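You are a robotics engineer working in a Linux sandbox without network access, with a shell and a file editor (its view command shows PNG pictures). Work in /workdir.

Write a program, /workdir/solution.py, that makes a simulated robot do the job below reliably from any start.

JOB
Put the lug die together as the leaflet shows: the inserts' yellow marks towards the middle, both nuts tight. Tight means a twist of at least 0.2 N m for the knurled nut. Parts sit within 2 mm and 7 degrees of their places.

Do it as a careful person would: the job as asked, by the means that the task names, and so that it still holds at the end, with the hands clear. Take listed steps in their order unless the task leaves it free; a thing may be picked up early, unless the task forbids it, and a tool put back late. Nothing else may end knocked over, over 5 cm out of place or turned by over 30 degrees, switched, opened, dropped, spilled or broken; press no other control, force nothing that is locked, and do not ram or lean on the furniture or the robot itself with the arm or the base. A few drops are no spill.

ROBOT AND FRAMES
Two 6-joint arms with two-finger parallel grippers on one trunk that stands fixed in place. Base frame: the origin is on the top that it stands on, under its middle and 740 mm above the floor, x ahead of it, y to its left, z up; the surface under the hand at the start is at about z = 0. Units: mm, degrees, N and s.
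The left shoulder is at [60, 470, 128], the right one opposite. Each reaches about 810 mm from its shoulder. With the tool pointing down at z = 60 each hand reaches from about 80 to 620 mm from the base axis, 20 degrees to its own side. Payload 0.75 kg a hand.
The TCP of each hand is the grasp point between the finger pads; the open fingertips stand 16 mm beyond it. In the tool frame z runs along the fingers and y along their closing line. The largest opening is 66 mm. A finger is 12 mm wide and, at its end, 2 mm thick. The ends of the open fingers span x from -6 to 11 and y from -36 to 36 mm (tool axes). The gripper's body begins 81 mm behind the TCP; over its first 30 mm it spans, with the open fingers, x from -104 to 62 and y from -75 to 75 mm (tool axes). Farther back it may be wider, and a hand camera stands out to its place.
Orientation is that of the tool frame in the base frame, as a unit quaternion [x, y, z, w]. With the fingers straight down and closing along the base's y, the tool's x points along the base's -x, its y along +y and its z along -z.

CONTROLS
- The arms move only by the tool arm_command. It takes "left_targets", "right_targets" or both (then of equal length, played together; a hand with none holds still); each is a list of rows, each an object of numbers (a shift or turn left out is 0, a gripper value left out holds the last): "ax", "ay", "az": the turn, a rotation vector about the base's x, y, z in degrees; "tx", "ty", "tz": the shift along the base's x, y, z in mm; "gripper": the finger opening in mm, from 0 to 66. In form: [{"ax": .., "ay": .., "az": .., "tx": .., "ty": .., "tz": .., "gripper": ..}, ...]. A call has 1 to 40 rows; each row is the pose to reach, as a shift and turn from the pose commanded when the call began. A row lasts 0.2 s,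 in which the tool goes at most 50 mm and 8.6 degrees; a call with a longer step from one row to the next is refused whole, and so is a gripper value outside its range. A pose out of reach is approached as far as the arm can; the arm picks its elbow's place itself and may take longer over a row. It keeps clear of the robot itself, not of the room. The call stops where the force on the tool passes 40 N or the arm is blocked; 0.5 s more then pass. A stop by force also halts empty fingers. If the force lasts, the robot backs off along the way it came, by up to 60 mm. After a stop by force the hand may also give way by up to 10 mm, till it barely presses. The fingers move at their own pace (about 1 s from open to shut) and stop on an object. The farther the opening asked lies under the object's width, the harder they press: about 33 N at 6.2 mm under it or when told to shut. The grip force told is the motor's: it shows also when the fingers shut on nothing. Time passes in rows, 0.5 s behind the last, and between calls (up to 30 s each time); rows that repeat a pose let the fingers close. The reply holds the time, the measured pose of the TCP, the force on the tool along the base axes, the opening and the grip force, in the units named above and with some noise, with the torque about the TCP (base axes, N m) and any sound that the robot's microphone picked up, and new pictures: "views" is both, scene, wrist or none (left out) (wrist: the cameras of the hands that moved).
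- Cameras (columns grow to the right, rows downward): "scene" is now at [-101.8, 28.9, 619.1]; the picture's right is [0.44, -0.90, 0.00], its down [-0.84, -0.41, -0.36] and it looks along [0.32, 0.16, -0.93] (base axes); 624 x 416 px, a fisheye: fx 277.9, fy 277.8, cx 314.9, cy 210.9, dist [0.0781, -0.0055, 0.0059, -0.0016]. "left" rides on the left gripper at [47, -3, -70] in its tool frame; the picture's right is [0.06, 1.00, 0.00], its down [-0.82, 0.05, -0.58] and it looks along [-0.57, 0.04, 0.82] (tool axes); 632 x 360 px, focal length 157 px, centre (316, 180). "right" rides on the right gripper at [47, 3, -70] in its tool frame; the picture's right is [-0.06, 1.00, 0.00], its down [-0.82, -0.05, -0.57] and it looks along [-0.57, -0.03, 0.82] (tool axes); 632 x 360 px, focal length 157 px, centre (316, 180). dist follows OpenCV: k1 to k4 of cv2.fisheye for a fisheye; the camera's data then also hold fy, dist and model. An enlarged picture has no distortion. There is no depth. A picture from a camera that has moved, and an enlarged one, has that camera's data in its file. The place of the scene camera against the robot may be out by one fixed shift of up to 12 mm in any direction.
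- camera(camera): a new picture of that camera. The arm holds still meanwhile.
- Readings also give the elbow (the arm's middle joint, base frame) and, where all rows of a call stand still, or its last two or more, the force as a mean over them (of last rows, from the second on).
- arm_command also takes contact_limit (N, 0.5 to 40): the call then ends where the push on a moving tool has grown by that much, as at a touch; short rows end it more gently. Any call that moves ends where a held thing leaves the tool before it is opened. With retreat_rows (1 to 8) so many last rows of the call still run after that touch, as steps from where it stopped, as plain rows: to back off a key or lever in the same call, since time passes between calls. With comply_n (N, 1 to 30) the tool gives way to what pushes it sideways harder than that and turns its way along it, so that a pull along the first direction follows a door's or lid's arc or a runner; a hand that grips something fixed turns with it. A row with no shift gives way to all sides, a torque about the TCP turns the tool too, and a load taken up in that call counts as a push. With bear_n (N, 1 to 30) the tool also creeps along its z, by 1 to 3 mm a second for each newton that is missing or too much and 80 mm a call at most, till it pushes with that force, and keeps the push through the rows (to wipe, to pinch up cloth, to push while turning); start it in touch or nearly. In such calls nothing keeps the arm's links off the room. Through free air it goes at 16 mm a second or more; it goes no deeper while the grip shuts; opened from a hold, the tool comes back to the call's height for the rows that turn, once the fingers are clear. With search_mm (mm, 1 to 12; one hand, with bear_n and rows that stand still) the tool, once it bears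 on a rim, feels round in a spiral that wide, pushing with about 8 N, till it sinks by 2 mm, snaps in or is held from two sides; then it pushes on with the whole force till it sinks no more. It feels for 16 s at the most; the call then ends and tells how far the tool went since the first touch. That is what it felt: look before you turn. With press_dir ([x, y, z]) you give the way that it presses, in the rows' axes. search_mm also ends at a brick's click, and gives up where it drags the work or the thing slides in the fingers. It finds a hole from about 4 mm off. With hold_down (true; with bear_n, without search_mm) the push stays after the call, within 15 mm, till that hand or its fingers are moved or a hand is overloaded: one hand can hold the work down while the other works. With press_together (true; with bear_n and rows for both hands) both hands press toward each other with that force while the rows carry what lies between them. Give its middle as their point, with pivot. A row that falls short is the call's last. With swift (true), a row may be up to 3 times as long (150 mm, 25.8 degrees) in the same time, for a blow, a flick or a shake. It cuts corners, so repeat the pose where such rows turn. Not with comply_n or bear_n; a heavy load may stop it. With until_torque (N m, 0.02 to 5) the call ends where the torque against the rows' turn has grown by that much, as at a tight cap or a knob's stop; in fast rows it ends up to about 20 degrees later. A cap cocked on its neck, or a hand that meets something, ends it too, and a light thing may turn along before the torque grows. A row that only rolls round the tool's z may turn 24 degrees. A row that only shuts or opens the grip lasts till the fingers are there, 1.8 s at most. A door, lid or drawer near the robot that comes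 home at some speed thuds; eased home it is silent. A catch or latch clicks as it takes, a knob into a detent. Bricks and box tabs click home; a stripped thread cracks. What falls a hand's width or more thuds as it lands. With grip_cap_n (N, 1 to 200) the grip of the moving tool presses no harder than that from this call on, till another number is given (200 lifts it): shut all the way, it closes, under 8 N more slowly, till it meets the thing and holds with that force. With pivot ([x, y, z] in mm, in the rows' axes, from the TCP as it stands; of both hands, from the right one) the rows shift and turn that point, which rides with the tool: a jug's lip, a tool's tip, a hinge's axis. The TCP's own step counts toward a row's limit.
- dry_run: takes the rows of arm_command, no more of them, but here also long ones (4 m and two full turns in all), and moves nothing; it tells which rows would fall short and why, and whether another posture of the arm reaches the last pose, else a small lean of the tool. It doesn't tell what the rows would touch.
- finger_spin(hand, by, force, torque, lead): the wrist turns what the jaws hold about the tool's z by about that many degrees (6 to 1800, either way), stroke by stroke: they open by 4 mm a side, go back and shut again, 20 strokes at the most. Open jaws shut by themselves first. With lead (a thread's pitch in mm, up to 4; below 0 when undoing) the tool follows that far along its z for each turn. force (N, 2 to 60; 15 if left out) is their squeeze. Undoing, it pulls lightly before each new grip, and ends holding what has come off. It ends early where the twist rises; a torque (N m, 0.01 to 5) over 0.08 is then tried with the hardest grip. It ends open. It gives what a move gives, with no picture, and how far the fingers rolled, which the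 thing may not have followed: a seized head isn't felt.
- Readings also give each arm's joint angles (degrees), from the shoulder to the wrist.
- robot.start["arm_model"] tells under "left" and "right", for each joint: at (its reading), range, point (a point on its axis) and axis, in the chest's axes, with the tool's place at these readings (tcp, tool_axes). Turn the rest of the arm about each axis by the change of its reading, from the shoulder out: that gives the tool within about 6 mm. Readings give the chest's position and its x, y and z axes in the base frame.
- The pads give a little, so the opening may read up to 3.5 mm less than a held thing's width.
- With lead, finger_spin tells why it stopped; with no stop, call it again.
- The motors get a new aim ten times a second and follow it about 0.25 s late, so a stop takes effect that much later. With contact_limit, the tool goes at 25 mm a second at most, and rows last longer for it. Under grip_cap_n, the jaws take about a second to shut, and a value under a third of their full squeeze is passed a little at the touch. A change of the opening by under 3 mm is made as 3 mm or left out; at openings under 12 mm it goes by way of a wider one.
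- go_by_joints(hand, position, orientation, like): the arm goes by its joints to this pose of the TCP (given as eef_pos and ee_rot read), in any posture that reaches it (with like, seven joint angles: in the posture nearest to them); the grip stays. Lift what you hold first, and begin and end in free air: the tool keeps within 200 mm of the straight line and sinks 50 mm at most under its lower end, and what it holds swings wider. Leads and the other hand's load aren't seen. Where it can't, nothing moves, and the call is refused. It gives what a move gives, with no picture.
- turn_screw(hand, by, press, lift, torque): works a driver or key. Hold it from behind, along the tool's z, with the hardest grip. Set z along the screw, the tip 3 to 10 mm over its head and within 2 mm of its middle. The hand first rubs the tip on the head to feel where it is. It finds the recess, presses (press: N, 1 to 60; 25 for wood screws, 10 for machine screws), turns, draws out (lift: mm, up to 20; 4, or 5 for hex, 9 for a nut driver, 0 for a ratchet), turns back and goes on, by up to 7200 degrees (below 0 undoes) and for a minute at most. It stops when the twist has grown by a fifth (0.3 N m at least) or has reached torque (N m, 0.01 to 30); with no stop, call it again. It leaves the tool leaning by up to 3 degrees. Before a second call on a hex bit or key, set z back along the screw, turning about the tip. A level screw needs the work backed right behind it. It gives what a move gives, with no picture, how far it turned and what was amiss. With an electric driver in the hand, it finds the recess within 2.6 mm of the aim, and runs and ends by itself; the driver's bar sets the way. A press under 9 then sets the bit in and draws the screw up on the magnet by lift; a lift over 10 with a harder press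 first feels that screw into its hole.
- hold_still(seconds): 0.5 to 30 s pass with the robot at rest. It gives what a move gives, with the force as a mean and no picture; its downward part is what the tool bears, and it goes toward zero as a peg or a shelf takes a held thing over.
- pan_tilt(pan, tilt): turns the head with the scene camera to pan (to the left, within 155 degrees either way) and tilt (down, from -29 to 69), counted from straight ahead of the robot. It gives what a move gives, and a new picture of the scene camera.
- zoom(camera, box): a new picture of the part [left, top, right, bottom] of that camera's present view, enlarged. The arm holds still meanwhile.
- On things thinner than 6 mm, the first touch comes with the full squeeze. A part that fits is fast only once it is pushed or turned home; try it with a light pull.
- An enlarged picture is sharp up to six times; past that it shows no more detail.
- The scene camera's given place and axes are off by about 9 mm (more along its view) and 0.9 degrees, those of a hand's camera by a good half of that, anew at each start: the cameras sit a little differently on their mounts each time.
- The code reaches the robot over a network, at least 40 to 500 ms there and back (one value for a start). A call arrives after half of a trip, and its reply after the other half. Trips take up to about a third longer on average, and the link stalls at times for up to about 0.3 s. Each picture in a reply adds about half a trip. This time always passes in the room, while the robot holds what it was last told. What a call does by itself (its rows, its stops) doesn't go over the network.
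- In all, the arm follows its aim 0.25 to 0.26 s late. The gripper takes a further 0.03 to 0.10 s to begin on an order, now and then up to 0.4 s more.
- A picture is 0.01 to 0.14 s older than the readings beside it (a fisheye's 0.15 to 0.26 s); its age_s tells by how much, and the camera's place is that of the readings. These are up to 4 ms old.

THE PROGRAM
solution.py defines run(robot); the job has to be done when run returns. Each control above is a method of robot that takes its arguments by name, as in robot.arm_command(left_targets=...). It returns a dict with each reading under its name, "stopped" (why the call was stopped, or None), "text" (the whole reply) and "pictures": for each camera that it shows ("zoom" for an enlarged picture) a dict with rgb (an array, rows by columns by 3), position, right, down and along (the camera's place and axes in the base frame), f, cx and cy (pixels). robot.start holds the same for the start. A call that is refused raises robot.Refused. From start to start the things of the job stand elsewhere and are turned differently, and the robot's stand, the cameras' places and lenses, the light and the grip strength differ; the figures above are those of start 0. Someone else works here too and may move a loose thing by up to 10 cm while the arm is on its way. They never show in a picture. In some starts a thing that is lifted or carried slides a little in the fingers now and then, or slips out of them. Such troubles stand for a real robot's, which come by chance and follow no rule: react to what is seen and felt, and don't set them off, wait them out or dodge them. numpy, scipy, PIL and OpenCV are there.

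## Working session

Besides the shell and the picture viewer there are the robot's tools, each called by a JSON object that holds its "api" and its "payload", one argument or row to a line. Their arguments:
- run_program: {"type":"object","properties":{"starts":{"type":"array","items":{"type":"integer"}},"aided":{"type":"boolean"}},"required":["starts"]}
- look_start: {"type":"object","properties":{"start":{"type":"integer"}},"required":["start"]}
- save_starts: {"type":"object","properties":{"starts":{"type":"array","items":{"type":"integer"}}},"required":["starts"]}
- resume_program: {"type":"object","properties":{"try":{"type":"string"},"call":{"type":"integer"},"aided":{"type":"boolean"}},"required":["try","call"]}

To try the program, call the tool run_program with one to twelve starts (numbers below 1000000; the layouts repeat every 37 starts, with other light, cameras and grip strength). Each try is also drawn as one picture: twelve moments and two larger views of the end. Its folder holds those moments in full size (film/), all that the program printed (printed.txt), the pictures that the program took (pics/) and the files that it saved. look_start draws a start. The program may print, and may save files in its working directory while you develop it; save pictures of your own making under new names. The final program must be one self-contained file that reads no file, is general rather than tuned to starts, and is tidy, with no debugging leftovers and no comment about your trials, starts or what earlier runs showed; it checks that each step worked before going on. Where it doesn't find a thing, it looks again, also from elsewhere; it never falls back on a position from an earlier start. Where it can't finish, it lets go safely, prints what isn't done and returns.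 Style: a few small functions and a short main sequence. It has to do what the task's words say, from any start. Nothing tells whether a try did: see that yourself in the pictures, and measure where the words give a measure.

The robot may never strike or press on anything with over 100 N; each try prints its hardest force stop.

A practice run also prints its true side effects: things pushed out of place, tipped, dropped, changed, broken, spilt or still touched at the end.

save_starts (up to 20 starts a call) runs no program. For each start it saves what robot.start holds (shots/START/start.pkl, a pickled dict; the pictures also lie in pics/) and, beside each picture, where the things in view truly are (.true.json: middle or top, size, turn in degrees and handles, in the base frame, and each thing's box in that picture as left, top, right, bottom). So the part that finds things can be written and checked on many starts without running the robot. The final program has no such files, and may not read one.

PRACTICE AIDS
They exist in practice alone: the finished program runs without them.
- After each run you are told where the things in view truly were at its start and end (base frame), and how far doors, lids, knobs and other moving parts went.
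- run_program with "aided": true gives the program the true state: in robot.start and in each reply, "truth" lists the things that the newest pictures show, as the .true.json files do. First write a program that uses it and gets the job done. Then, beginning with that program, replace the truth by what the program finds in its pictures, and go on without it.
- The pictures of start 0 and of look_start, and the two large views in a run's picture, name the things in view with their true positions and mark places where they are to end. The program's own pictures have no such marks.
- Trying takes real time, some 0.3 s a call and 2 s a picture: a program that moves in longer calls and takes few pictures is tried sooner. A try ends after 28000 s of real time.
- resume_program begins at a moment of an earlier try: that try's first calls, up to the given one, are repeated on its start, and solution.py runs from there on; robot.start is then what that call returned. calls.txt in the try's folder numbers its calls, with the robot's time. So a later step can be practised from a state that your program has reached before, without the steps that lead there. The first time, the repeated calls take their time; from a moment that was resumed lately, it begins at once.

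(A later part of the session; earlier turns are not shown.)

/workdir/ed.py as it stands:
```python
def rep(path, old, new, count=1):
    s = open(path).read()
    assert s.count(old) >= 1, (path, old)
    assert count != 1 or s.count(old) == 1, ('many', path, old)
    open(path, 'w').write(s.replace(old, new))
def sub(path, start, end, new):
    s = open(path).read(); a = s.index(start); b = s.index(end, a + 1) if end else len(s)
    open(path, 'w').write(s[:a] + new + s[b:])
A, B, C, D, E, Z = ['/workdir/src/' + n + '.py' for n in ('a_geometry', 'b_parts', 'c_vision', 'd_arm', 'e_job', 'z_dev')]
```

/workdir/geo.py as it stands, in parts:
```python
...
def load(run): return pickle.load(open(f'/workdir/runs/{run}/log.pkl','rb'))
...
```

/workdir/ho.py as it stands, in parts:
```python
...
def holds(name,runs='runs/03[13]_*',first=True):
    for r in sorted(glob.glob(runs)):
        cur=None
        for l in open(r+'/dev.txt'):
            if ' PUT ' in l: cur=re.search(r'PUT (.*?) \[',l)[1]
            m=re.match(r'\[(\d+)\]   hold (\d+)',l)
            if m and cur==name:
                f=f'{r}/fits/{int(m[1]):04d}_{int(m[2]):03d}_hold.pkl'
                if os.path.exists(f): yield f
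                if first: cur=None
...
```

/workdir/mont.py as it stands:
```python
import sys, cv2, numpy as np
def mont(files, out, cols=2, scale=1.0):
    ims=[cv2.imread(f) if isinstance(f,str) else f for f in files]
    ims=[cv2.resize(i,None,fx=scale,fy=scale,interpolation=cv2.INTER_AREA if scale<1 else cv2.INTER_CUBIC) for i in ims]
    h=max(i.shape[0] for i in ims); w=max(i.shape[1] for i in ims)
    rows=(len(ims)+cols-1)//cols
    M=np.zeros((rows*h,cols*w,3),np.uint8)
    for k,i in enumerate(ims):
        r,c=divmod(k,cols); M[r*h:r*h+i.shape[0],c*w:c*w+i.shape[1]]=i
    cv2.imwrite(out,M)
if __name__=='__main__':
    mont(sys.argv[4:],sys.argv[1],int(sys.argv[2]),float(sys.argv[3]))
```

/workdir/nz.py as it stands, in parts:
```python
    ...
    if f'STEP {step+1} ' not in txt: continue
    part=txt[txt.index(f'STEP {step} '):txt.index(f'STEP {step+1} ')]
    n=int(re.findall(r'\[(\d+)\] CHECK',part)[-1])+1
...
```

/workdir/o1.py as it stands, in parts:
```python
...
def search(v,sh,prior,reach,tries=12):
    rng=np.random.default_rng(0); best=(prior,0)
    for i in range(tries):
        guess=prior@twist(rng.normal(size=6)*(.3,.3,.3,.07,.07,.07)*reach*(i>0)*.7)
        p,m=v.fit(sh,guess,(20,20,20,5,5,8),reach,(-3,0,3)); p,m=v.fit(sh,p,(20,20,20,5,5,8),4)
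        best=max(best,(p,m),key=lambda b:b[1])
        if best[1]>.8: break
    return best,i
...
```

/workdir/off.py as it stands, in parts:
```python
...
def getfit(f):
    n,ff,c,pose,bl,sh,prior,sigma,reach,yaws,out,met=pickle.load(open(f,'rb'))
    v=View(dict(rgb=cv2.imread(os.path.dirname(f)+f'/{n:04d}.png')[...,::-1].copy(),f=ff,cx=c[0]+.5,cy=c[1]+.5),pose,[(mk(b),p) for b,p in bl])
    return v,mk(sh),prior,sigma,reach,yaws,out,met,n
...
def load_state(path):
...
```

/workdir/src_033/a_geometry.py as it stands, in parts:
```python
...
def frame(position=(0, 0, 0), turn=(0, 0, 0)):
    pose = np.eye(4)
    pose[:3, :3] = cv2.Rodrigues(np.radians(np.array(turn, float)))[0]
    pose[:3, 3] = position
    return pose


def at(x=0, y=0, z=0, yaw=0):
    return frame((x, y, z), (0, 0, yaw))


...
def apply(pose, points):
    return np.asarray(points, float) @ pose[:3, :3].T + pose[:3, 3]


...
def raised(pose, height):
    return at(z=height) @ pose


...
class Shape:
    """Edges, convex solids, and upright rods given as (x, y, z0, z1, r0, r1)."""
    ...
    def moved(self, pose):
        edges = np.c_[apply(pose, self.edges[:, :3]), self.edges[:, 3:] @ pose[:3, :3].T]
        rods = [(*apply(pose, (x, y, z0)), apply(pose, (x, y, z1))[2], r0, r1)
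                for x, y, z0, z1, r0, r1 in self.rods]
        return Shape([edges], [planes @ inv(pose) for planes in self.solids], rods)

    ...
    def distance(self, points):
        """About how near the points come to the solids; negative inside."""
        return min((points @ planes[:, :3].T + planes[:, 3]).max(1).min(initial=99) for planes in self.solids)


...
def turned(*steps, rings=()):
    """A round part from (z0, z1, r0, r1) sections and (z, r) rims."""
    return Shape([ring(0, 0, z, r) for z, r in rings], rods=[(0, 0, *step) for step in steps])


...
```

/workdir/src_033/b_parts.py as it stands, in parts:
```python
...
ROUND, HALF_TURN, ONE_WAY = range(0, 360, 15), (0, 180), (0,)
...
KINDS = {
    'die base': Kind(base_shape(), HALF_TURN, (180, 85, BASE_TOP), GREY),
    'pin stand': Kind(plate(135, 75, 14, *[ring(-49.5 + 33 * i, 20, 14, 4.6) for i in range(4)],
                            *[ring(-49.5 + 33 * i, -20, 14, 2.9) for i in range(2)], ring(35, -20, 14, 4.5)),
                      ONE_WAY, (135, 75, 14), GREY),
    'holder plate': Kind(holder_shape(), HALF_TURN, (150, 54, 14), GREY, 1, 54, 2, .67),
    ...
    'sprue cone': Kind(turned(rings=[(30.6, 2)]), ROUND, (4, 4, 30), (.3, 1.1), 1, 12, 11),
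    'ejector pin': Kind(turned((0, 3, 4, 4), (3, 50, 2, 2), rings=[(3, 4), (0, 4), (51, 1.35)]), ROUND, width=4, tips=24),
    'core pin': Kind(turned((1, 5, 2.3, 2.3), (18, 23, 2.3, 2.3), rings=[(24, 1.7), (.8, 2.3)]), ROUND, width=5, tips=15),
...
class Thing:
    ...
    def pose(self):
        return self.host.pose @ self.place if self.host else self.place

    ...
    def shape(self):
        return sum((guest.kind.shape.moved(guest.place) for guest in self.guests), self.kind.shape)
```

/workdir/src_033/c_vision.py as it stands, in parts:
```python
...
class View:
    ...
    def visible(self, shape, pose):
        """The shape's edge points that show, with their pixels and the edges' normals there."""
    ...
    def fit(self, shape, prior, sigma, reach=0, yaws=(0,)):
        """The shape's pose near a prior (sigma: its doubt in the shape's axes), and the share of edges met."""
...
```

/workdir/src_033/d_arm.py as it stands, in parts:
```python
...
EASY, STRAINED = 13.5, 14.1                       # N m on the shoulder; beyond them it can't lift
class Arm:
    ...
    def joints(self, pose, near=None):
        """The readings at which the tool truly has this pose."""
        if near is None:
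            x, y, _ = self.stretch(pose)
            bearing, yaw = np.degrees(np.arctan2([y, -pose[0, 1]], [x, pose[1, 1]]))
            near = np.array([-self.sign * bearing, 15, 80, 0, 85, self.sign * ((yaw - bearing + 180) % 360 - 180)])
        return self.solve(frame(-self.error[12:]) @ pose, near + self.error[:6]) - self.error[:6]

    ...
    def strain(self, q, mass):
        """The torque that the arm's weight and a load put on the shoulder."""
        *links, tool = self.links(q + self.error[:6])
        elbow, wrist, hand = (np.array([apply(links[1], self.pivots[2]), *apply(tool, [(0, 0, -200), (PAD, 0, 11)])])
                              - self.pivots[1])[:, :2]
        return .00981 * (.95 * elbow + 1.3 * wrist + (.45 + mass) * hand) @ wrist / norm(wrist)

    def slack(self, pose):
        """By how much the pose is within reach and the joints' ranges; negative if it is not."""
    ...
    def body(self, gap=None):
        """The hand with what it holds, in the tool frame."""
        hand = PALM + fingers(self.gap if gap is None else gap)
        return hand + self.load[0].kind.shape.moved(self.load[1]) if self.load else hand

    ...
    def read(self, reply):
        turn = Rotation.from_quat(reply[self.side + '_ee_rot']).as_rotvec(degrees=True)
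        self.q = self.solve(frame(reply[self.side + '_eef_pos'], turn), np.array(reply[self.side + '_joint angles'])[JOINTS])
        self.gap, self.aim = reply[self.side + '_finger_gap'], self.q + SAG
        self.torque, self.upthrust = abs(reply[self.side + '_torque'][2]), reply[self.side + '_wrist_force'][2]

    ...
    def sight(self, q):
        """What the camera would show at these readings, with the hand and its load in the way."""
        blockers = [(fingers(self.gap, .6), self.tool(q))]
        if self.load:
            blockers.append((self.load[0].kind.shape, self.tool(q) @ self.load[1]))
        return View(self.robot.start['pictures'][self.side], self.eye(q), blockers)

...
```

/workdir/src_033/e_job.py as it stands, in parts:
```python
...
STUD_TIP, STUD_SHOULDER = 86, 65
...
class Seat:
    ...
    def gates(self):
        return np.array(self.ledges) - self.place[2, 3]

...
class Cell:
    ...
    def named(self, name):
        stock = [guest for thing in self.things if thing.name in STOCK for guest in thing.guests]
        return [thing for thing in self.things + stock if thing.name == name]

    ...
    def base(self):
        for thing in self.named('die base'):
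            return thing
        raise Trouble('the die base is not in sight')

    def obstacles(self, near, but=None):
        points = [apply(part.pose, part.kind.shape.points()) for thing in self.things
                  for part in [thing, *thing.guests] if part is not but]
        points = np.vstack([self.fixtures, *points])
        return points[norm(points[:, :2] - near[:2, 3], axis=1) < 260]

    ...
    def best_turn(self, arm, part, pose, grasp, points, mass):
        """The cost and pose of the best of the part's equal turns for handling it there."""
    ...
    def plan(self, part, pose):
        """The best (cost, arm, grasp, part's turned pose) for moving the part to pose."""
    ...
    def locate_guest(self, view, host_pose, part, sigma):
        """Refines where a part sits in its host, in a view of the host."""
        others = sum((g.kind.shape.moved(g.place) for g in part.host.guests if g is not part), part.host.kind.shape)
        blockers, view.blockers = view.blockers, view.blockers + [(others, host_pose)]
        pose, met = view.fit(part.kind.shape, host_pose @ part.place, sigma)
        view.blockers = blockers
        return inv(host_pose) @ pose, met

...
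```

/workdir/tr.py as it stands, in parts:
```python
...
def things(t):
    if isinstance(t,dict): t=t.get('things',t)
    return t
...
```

View /workdir/v/a.png

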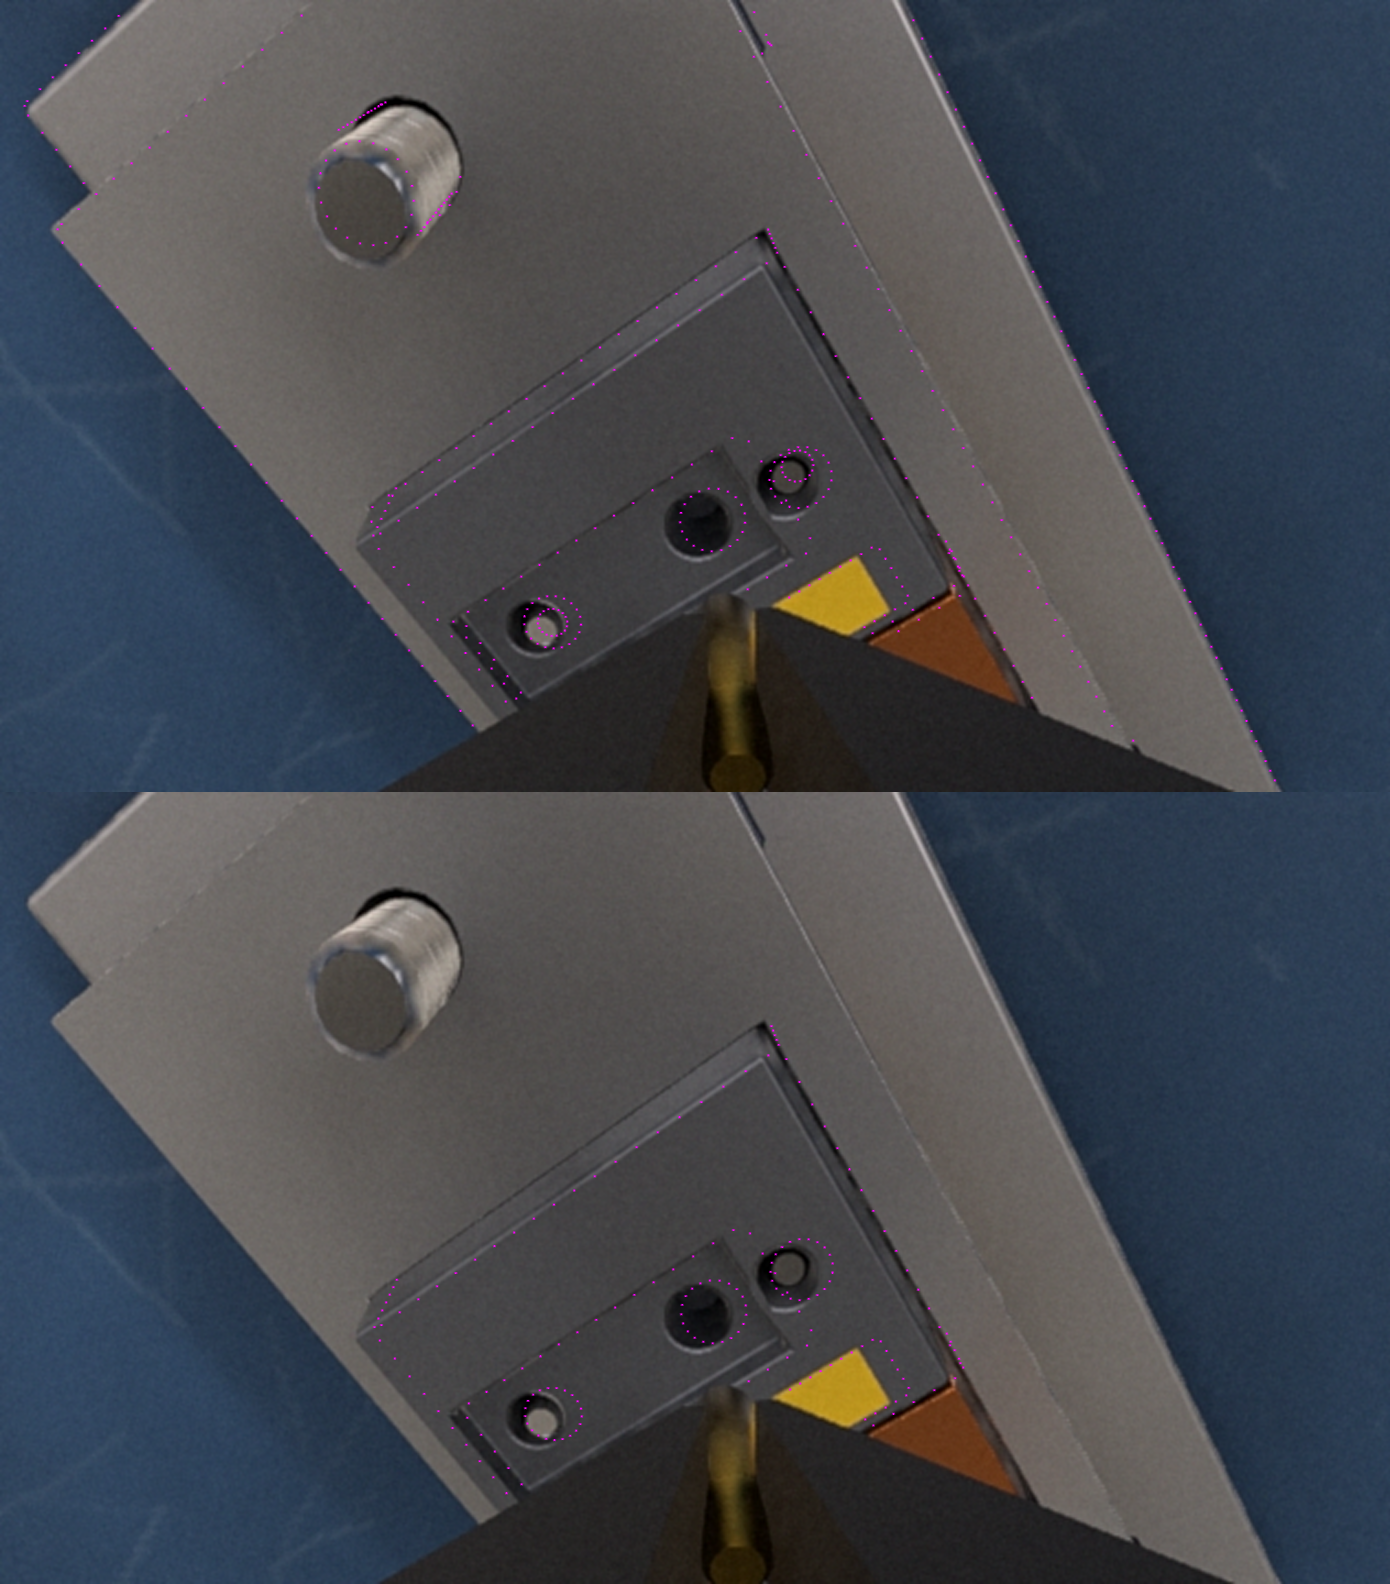

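```bash
cd /workdir && cat > gs.py <<'E'
from off import *
import collections
res=collections.defaultdict(list)
for f in sorted(glob.glob('runs/033_*/fits/*locate_guest.pkl'))[::int(sys.argv[1])]:
    v,sh,prior,sigma,reach,yaws,out,met,n=getfit(f)
    name=next((k for k in KINDS if len(KINDS[k].shape.edges)==len(sh.edges) and np.allclose(KINDS[k].shape.edges,sh.edges)),'?')
    p,m=v.fit(sh,prior,sigma,2.5)
    S=[v.fit(sh,prior@at(x,y),sigma) for x,y in ((1.2,0),(-1.2,0),(0,1.2),(0,-1.2))]+[(out,met)]
    q,k=max(S,key=lambda s:s[1])
    res[name,sigma[2]].append((met,m,k,norm(p[:3,3]-out[:3,3]),norm(q[:3,3]-out[:3,3]),norm(q[:3,3]-p[:3,3])))
for k,a in res.items():
    a=np.array(a); print(k,len(a),'met',a[:,:3].mean(0),'sweep better',(a[:,1]>a[:,0]+.06).sum(),'worse',(a[:,1]<a[:,0]-.06).sum(),'multi better',(a[:,2]>a[:,0]+.06).sum(),'multi>sweep',(a[:,2]>np.maximum(a[:,0],a[:,1])+.06).sum(),'moved>.5',(a[:,3:]>.5).sum(0))
E
time python3 gs.py 1
```

```text
('rail', 1) 24 met [0.9 0.9 0.9] sweep better 0 worse 0 multi better 0 multi>sweep 0 moved>.5 [0 1 1]
('ejector plate', 1) 12 met [0.94 0.94 0.94] sweep better 0 worse 0 multi better 0 multi>sweep 0 moved>.5 [0 0 0]
('ejector pin', 0.2) 48 met [0.77 0.77 0.78] sweep better 0 worse 0 multi better 2 multi>sweep 2 moved>.5 [ 0 10 10]
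('ejector plate', 0.05) 88 met [0.91 0.91 0.92] sweep better 0 worse 0 multi better 2 multi>sweep 2 moved>.5 [0 1 1]
('ejector pin', 1) 48 met [0.83 0.83 0.86] sweep better 0 worse 1 multi better 6 multi>sweep 6 moved>.5 [ 0 24 25]
('spring', 1) 24 met [0.82 0.82 0.84] sweep better 0 worse 0 multi better 2 multi>sweep 2 moved>.5 [1 4 5]
('holder plate', 1) 12 met [0.7  0.7  0.71] sweep better 0 worse 0 multi better 0 multi>sweep 0 moved>.5 [1 1 0]
('holder plate', 0.05) 81 met [0.59 0.59 0.62] sweep better 0 worse 0 multi better 11 multi>sweep 9 moved>.5 [ 0 26 25]
('runner block', 1) 15 met [0.86 0.86 0.87] sweep better 0 worse 0 multi better 0 multi>sweep 0 moved>.5 [0 1 1]
('insert', 1) 21 met [0.82 0.82 0.83] sweep better 0 worse 0 multi better 0 multi>sweep 0 moved>.5 [0 1 1]
('runner block', 0.05) 13 met [0.78 0.78 0.79] sweep better 1 worse 0 multi better 1 multi>sweep 0 moved>.5 [1 1 0]
('sprue cone', 1) 10 met [0.92 0.91 0.92] sweep better 0 worse 0 multi better 0 multi>sweep 0 moved>.5 [0 8 8]
('core pin', 0.2) 20 met [0.91 0.91 0.91] sweep better 0 worse 0 multi better 0 multi>sweep 0 moved>.5 [0 1 1]
('insert', 0.05) 29 met [0.72 0.76 0.78] sweep better 6 worse 0 multi better 8 multi>sweep 2 moved>.5 [6 6 0]
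('core pin', 1) 20 met [0.84 0.84 0.87] sweep better 0 worse 0 multi better 6 multi>sweep 6 moved>.5 [0 9 9]
('washer', 0.2) 20 met [0.84 0.84 0.85] sweep better 0 worse 0 multi better 0 multi>sweep 0 moved>.5 [0 0 0]
('washer', 1) 22 met [0.62 0.62 0.65] sweep better 0 worse 0 multi better 4 multi>sweep 4 moved>.5 [0 3 3]
('nut', 1) 38 met [0.91 0.9  0.92] sweep better 0 worse 0 multi better 0 multi>sweep 0 moved>.5 [0 0 0]
real	0m31.987s
user	0m31.056s
sys	0m1.012s
```

```bash
cd /workdir && python3 - <<'E'
from ed import *
rep(B,"turned((0, 3, 4, 4), (3, 50, 2, 2), rings=[(3, 4), (0, 4), (51, 1.35)]), ROUND, width=4, tips=24),",
      "turned((.5, 7, 3.95, 3.95), (7, 50, 2, 2), rings=[(7, 3.95), (.5, 3.95), (51, 1.35)]),\n                        ROUND, width=4, tips=24),")
rep(B,"""        return sum((guest.kind.shape.moved(guest.place) for guest in self.guests), self.kind.shape)
""","""        \"\"\"With its guests. The runner block can slide in its pocket, so it only blocks the sight.\"\"\"
        shapes = [(guest.name, guest.kind.shape.moved(guest.place)) for guest in self.guests]
        return sum((Shape(solids=shape.solids) if name == 'runner block' else shape for name, shape in shapes), self.kind.shape)
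""")
rep(E,"pose, met = view.fit(part.kind.shape, host_pose @ part.place, sigma)","pose, met = view.fit(part.kind.shape, host_pose @ part.place, sigma, 2.5)")
E
cat > vp.py <<'E'
from off import *
for run in sys.argv[1:]:
  for k in (0,1,2,3,7,9,10,11,12,13,14,16,18):
    try: cell,seats,_,n=load_state(f'runs/{run}/state{k:02d}.pkl')
    except FileNotFoundError: continue
    seat=seats[k]; pose=cell.base.pose@raised(seat.place,seat.drop)
    parts=sorted(cell.named(seat.name),key=lambda p:norm(p.pose[:3,3]-pose[:3,3]))
    if not parts: continue
    cost,arm,grasp,src=cell.plan(parts[0],pose)
    if not arm: continue
    arm.load=parts[0],inv(grasp); arm.gap=parts[0].kind.width
    c,target=cell.best_turn(arm,parts[0],pose,grasp,cell.obstacles(pose),arm.mass)
    goal=cell.base.pose@seat.place@inv(pose)@target@grasp; base=cell.base; points=cell.obstacles(goal)
    poses=[raised(goal,seat.gates[0]+14)]; high=raised(poses[0],STUD_TIP-seat.ledges[0])
    poses+=[frame(goal[:3,:2]@s*(1,1,0))@high for s in ((-35,0),(0,60),(0,-60),(-70,0),(0,90),(0,-90))]
    s=''
    for i,p in enumerate(poses):
        if i and not(arm.slack(p)>0 and arm.strain(arm.joints(p),arm.mass)<STRAINED and arm.body().distance(apply(inv(p),points))>6): s+='     -    '; continue
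        P,_,N=arm.sight(arm.joints(p)).visible(base.shape,base.pose)
        o=np.argsort(norm(P-seat.place[:3,3],axis=1))[:max(250,len(P)//2)]
        s+=' %4d/%-4.0f'%(len(P),np.linalg.eigvalsh(N[o].T@N[o])[0])
    print(run[-2:],'%-14s'%seat.name,'lean %3.0f'%np.degrees(np.arcsin(grasp[0,2])),s)
E
time python3 vp.py 033_start55 033_start50 033_start52 033_start75
```

```text
55 rail           lean -15   412/62    614/94    492/108   491/106   542/57       -      334/80  
55 rail           lean   0   587/107   561/116   668/109   653/112   301/25    499/73    495/74  
55 ejector plate  lean   0   265/68     83/5     347/89    380/91       -      369/79    439/80  
55 ejector pin    lean  15   552/50    602/96    894/173   752/121   471/86    904/195   765/132 
55 spring         lean -30   456/87    901/160   709/117   731/119  1355/232   805/127   899/140 
55 holder plate   lean  15     0/0        -      495/84       -         -      913/138      -    
55 runner block   lean  30   376/63    349/61    636/95    614/94    358/66    790/119   745/116 
55 insert         lean  -0   388/86    329/75    595/89    600/97       -      679/112   710/117 
55 insert         lean   0   696/160   449/79    654/134   662/141   533/102   634/125   628/124 
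55 sprue cone     lean  15   893/202   643/139  1059/233   920/196   473/98   1126/239  1218/228 
55 core pin       lean   0   582/116   735/155   772/163   816/180   741/167   863/168  1009/210 
55 washer         lean  30   451/108   153/59    614/115   552/106    31/4     641/114   552/99  
55 nut            lean  30   609/120   186/68    633/147   517/107    34/8     688/163   641/127 
50 rail           lean   0   509/92    486/102   614/98    598/94    317/30    441/74    430/72  
50 rail           lean -30   525/40    561/77       -      456/86    723/73       -      287/91  
50 ejector plate  lean   0   191/32       -      313/84    363/85       -      312/71    398/74  
50 ejector pin    lean   0   660/55    832/153   977/199   943/149   626/116  1029/222  1009/170 
50 spring         lean  15   870/144   921/123  1025/170  1006/164   872/139  1137/231  1096/215 
50 holder plate   lean  15     0/0        -      536/87    492/83       -         -      912/141 
50 runner block   lean  15   476/79    376/59    593/101   622/101   393/64    695/120   742/123 
52 rail           lean   0   509/86    501/79    577/95    606/98    350/47    417/75    439/73  
52 rail           lean  15   313/58    304/64    358/73    364/77       -      354/87    365/88  
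52 ejector plate  lean   0   305/73    118/25    399/92    429/92       -      467/94    460/79  
52 ejector pin    lean   0   728/73    884/156  1057/238  1075/172   633/131  1115/242  1049/173 
52 spring         lean   0   776/97    771/162  1109/203  1090/195      -     1166/222  1087/199 
52 holder plate   lean  15     0/0       0/0     666/101   532/90       -     1023/170   970/151 
52 runner block   lean   0   631/107   507/58    702/105   745/108      -      725/126   806/131 
52 insert         lean -15   375/58    354/62    589/80    584/84    253/85    728/117   735/116 
52 insert         lean   0   742/176   504/77    666/130   684/152   567/99    599/121   621/124 
52 sprue cone     lean   0   883/190   880/195  1058/239  1015/233   575/115  1134/236  1337/283 
52 core pin       lean   0   579/128   809/175   777/166   975/226   826/185   946/182  1289/276 
52 washer         lean  15   498/106   185/69    667/141   653/134    92/19    686/134   671/135 
52 nut            lean  15   695/132   359/91    782/189   597/126    92/35    806/185   771/163 
75 rail           lean   0   483/88    402/72    574/96    580/97    328/50    413/77    434/74  
75 rail           lean  15   317/57    297/60    355/74    361/78       -      350/88    363/90  
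75 ejector plate  lean -15   356/74    259/79    415/81    365/74     82/7     506/85    447/78  
75 ejector pin    lean  15   663/65    612/98    953/177   814/127      -      992/210   823/134 
75 spring         lean -30   593/140  1090/199   729/115  1001/171  1478/256   887/134  1308/224 
75 holder plate   lean  30     0/0        -      255/100      -         -      836/134      -    
75 runner block   lean  15   451/65    491/62    685/103   713/108   407/62    818/135   855/142 
75 insert         lean -15   372/54    348/63    626/91    610/92    231/72    766/126   789/135 
75 insert         lean   0   703/167   478/68    675/125   685/136   573/103   722/148   665/130 
75 sprue cone     lean  15  1018/225   814/174  1130/235  1095/244   527/108  1173/242  1280/254 
75 core pin       lean  15  1035/205  1041/230  1029/232  1215/281   760/160  1188/247  1362/300 
75 washer         lean -30   543/85    548/118   333/103   237/80    741/156   286/77    398/83  
75 nut            lean  30   688/137   319/95    691/156   577/123    55/22    751/177   673/134 
real	0m16.981s
user	0m16.840s
sys	0m0.108s
```

```bash
cd /workdir && cat > vq.py <<'E'
from off import *
import re
for run in sorted(glob.glob('runs/033_*')):
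    txt=open(run+'/dev.txt').read()
    if 'STEP 11' not in txt: continue
    def fits(step):
        part=txt[txt.index(f'STEP {step} '):]; part=part[:part.index('=====')] if '=====' in part else part
        a=part[part.index('PUT'):]
        f=lambda m:f'{run}/fits/{int(m[1]):04d}_{int(m[2]):03d}_locate.pkl'
        p=r'\[(\d+)\]   fit (\d+) locate met'
        return f(re.search(p,a)), f(re.search(p,a[a.index('CHECK'):])) if 'CHECK' in a else None
    c10=load_state(run+'/state10.pkl')[0]; c11=load_state(run+'/state11.pkl')[0]
    a10,k10=fits(10); a11,_=fits(11)
    v,sh,prior,sigma,reach,yaws,out,met,n=getfit(k10); ref,m=v.fit(c11.base.shape,prior,sigma,5)
    s=f'{run[-2:]} ref {m:.2f} old ref {apply(inv(ref),apply(out,(0,0,58)))[0]:.1f}'
    for f,cell,pt in ((a10,c10,(0,0,58)),(a11,c11,(-26.5,0,58))):
        v,sh,prior,sigma,reach,yaws,out,met,n=getfit(f)
        s+=' | old %.1f new'%(apply(inv(ref),apply(out,pt))-pt)[0]
        for dx in (0,2,-2):
            p,m=v.fit(cell.base.shape,prior@at(dx),sigma,5); s+=' %5.1f(%.2f)'%((apply(inv(ref),apply(p,pt))-pt)[0],m)
    print(s)
E
python3 vq.py
```

```text
41 ref 0.70 old ref -0.0 | old 0.1 new   0.1(0.75)   0.1(0.76)   0.1(0.75) | old 0.6 new   0.2(0.70)   1.5(0.74)   0.3(0.73)
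48 ref 0.60 old ref -1.0 | old -54.1 new -54.9(0.16) -54.9(0.16) -54.7(0.16) | old -0.4 new  -0.7(0.71)  -0.3(0.72)  -0.7(0.71)
50 ref 0.62 old ref -0.1 | old 0.3 new   0.3(0.71)   0.3(0.70)   0.3(0.71) | old 0.2 new   0.2(0.68)   3.4(0.56)  -0.0(0.68)
51 ref 0.69 old ref -0.3 | old 0.2 new   0.2(0.65)   0.2(0.65)   0.3(0.65) | old -0.4 new  -0.4(0.63)   0.0(0.55)  -1.1(0.57)
52 ref 0.68 old ref 0.1 | old 0.8 new   0.8(0.76)   0.8(0.76)   0.8(0.76) | old 1.1 new   1.0(0.82)   1.2(0.81)   1.0(0.82)
53 ref 0.68 old ref -0.9 | old -0.0 new  -0.0(0.76)  -0.0(0.76)  -0.0(0.76) | old 0.7 new   0.7(0.80)   0.7(0.79)   0.7(0.80)
54 ref 0.67 old ref -1.0 | old -0.2 new  -0.2(0.75)  -0.2(0.75)  -0.2(0.75) | old -0.7 new  -0.2(0.77)  -0.2(0.77)  -0.2(0.78)
55 ref 0.73 old ref -0.0 | old 0.2 new   0.1(0.63)   0.9(0.53)   0.2(0.64) | old 2.2 new   0.6(0.79)   0.6(0.80)   0.5(0.78)
75 ref 0.68 old ref -0.1 | old 1.0 new   1.0(0.70)   1.0(0.70)   1.0(0.70) | old 0.1 new   0.9(0.74)   0.9(0.74)   0.9(0.74)
81 ref 0.71 old ref 0.3 | old 0.0 new   0.0(0.68)   0.0(0.68)   0.0(0.69) | old 0.2 new  -0.1(0.73)  -0.1(0.73)  -0.1(0.73)
82 ref 0.70 old ref -0.0 | old 1.1 new   1.1(0.69)   1.1(0.67)   1.1(0.68) | old 0.6 new   0.8(0.63)   1.4(0.63)  -0.9(0.49)
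84 ref 0.63 old ref -0.1 | old 1.7 new   1.7(0.72)   1.7(0.71)   1.5(0.71) | old 0.1 new   0.8(0.65)   0.8(0.65)  -1.7(0.55)
```

```bash
cd /workdir && for r in 50 84; do awk '/STEP 10/{p=1} /STEP 11/{p=0} p' runs/033_start$r/dev.txt | cut -c1-170; a=$(grep "PUT runner" runs/033_start$r/dev.txt | sed 's/\[\([0-9]*\)\].*/\1/'); python3 - $r $a <<'E'
from tr import *
r,a=sys.argv[1],int(sys.argv[2]); B=None
for n,nm,k,o in pickle.load(open(f'runs/033_start{r}/log.pkl','rb')):
    th=things(o.get('truth',[]))
    for t in th:
        if t['name']=='die base': B=at(*t['centre'][:2],0,t['yaw'])
    if a+3<n<a+24:
        print(n,[(apply(inv(B),t['centre']).round(1).tolist(),t['tilt']) for t in th if 'runner' in t['name']],end='; ')
print()
E
done
```

```text
[678] ===== STEP 10 runner block real 1238 robot 1164 sim 1067.5
[678] PICK left runner block [ 67.54 118.26 -11.65] lean 15 q [ 95.  10. 120. -16.  51. 100.] st 353
[682]   fit 95 locate met 0.91 n 112 f 942 [ 1.09  0.74  0.68  0.01  0.11 -0.1 ]
[690]   sink -0.66 in 7 [-0.03  0.85 -0.66 -0.55 -0.3   0.04] F [1.1, 2.3, 2.0] gate 
[691]   grip 0 -> 40.7
[692] PUT runner block [ 0.  0. 58.] turn 180
[696]   hold 96 met 0.92 best 0.92  [ 0.81 -0.01 -0.11  0.29  0.44 -0.51] gap 40.7
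[697]   fit 97 locate met 0.71 n 406 f 291 [ 0.07  0.82  0.51  0.16  0.17 -0.15]
[697]   fit 98 locate_guest met 0.58 n 223 f 291 [-0.    0.02  0.01  0.    0.   -0.07]
[714]   sink 0.39 in 16 [ 0.57 -2.41  0.39 -1.42 -0.32  0.27] F [2.3, -5.4, 12.5] gate 0.2@1.5 0.2@1.3 0.5@1.1 0.4@-0.9 0.4@-1.1 0.2@-1.2 0.1@-1.3
[715]   grip 51.0 -> 50.3
[716] CHECK
[717]   fit 99 locate met 0.53 n 593 f 525 [-0.28  0.23 -0.57 -0.02  0.02  0.18]
[718]   fit 100 locate met 0.66 n 726 f 374 [0.63 0.19 0.66 0.06 0.08 0.01]
[718]   fit 101 locate_guest met 0.88 n 111 f 374 [-1.81  0.09  0.47  0.06 -0.32  0.05]
696 [([4.3, 1.2, 88.0], 1)]; 697 [([4.3, 1.2, 88.0], 1)]; 698 [([0.0, 0.0, 82.0], 1)]; 699 [([1.0, -0.2, 82.0], 1)]; 700 [([2.2, 0.6, 82.0], 0)]; 701 [([2.2, 0.6, 79.0], 0)]; 702 [([1.2, 0.8, 76.0], 0)]; 703 [([1.2, 0.8, 75.0], 0)]; 704 [([1.2, 0.8, 75.0], 0)]; 705 [([1.2, 0.8, 75.0], 0)]; 706 [([0.2, 1.0, 73.0], 0)]; 707 [([0.2, 1.0, 73.0], 0)]; 708 [([1.2, 0.8, 72.0], 0)]; 709 [([1.2, 0.8, 72.0], 0)]; 710 [([1.2, 0.8, 71.0], 1)]; 711 [([1.2, 0.8, 69.0], 1)]; 712 [([2.2, 0.6, 68.0], 1)]; 713 [([3.1, 0.4, 67.0], 1)]; 714 [([3.1, 0.4, 67.0], 0)]; 715 [([3.1, 0.4, 67.0], 0)]; 
[573] ===== STEP 10 runner block real 1123 robot 1057 sim 926.3
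[573] PICK left runner block [ 268.72  120.23 -151.12] lean 15 q [  53.   22.  101.   15.   60. -107.] st 426
[581]   fit 179 locate met 0.92 n 112 f 936 [ 0.78 -0.62  0.11  0.01 -0.06  0.48]
[588]   sink 0.36 in 6 [ 0.4   0.55  0.36 -0.51 -0.41 -0.09] F [0.5, -0.8, 4.0] gate 
[589]   grip 0 -> 40.6
[590] PUT runner block [ 0.  0. 58.] turn 180
[594]   hold 180 met 0.90 best 0.91  [ 0.15 -0.14  0.27 -0.27 -0.3   0.28] gap 40.6
[595]   fit 181 locate met 0.71 n 406 f 332 [ 0.49 -0.11  0.67 -0.04  0.09 -0.18]
[595]   fit 182 locate_guest met 0.61 n 224 f 332 [-0.05  0.08  0.01  0.    0.   -0.05]
[610]   sink 0.23 in 14 [-0.41 -2.08  0.23 -1.22 -0.14 -0.22] F [3.2, -5.7, 16.0] gate 0.1@1.8 0.2@1.5 0.4@1.3 0.4@1.0 0.7@0.6 0.6@0.1
[611]   grip 51.0 -> 50.6
[612] CHECK
[613]   fit 183 locate met 0.58 n 603 f 536 [-1.95  0.05  0.06 -0.11  0.24  0.26]
[613]   fit 184 locate_guest met 0.89 n 112 f 536 [-0.44  0.08  1.14 -0.1  -0.1  -0.42]
594 [([3.0, 0.1, 88.0], 1)]; 595 [([3.0, 0.1, 87.0], 1)]; 596 [([-0.0, 0.0, 84.0], 1)]; 597 [([1.0, 0.0, 84.0], 1)]; 598 [([1.0, 0.0, 83.0], 0)]; 599 [([-0.0, 0.0, 77.0], 1)]; 600 [([-0.0, 0.0, 77.0], 0)]; 601 [([-0.0, 0.0, 75.0], 0)]; 602 [([-0.0, 0.0, 75.0], 0)]; 603 [([-0.0, 0.0, 75.0], 0)]; 604 [([-0.0, 0.0, 74.0], 0)]; 605 [([1.0, 1.0, 74.0], 0)]; 606 [([1.0, 1.0, 73.0], 0)]; 607 [([-0.0, 0.0, 71.0], 1)]; 608 [([1.0, 0.0, 70.0], 1)]; 609 [([1.0, 0.0, 67.0], 1)]; 610 [([2.0, 0.1, 67.0], 0)]; 611 [([2.0, 0.1, 67.0], 0)]; 612 [([2.0, 0.1, 67.0], 0)]; 613 [([2.0, 0.1, 67.0], 0)]; 
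```

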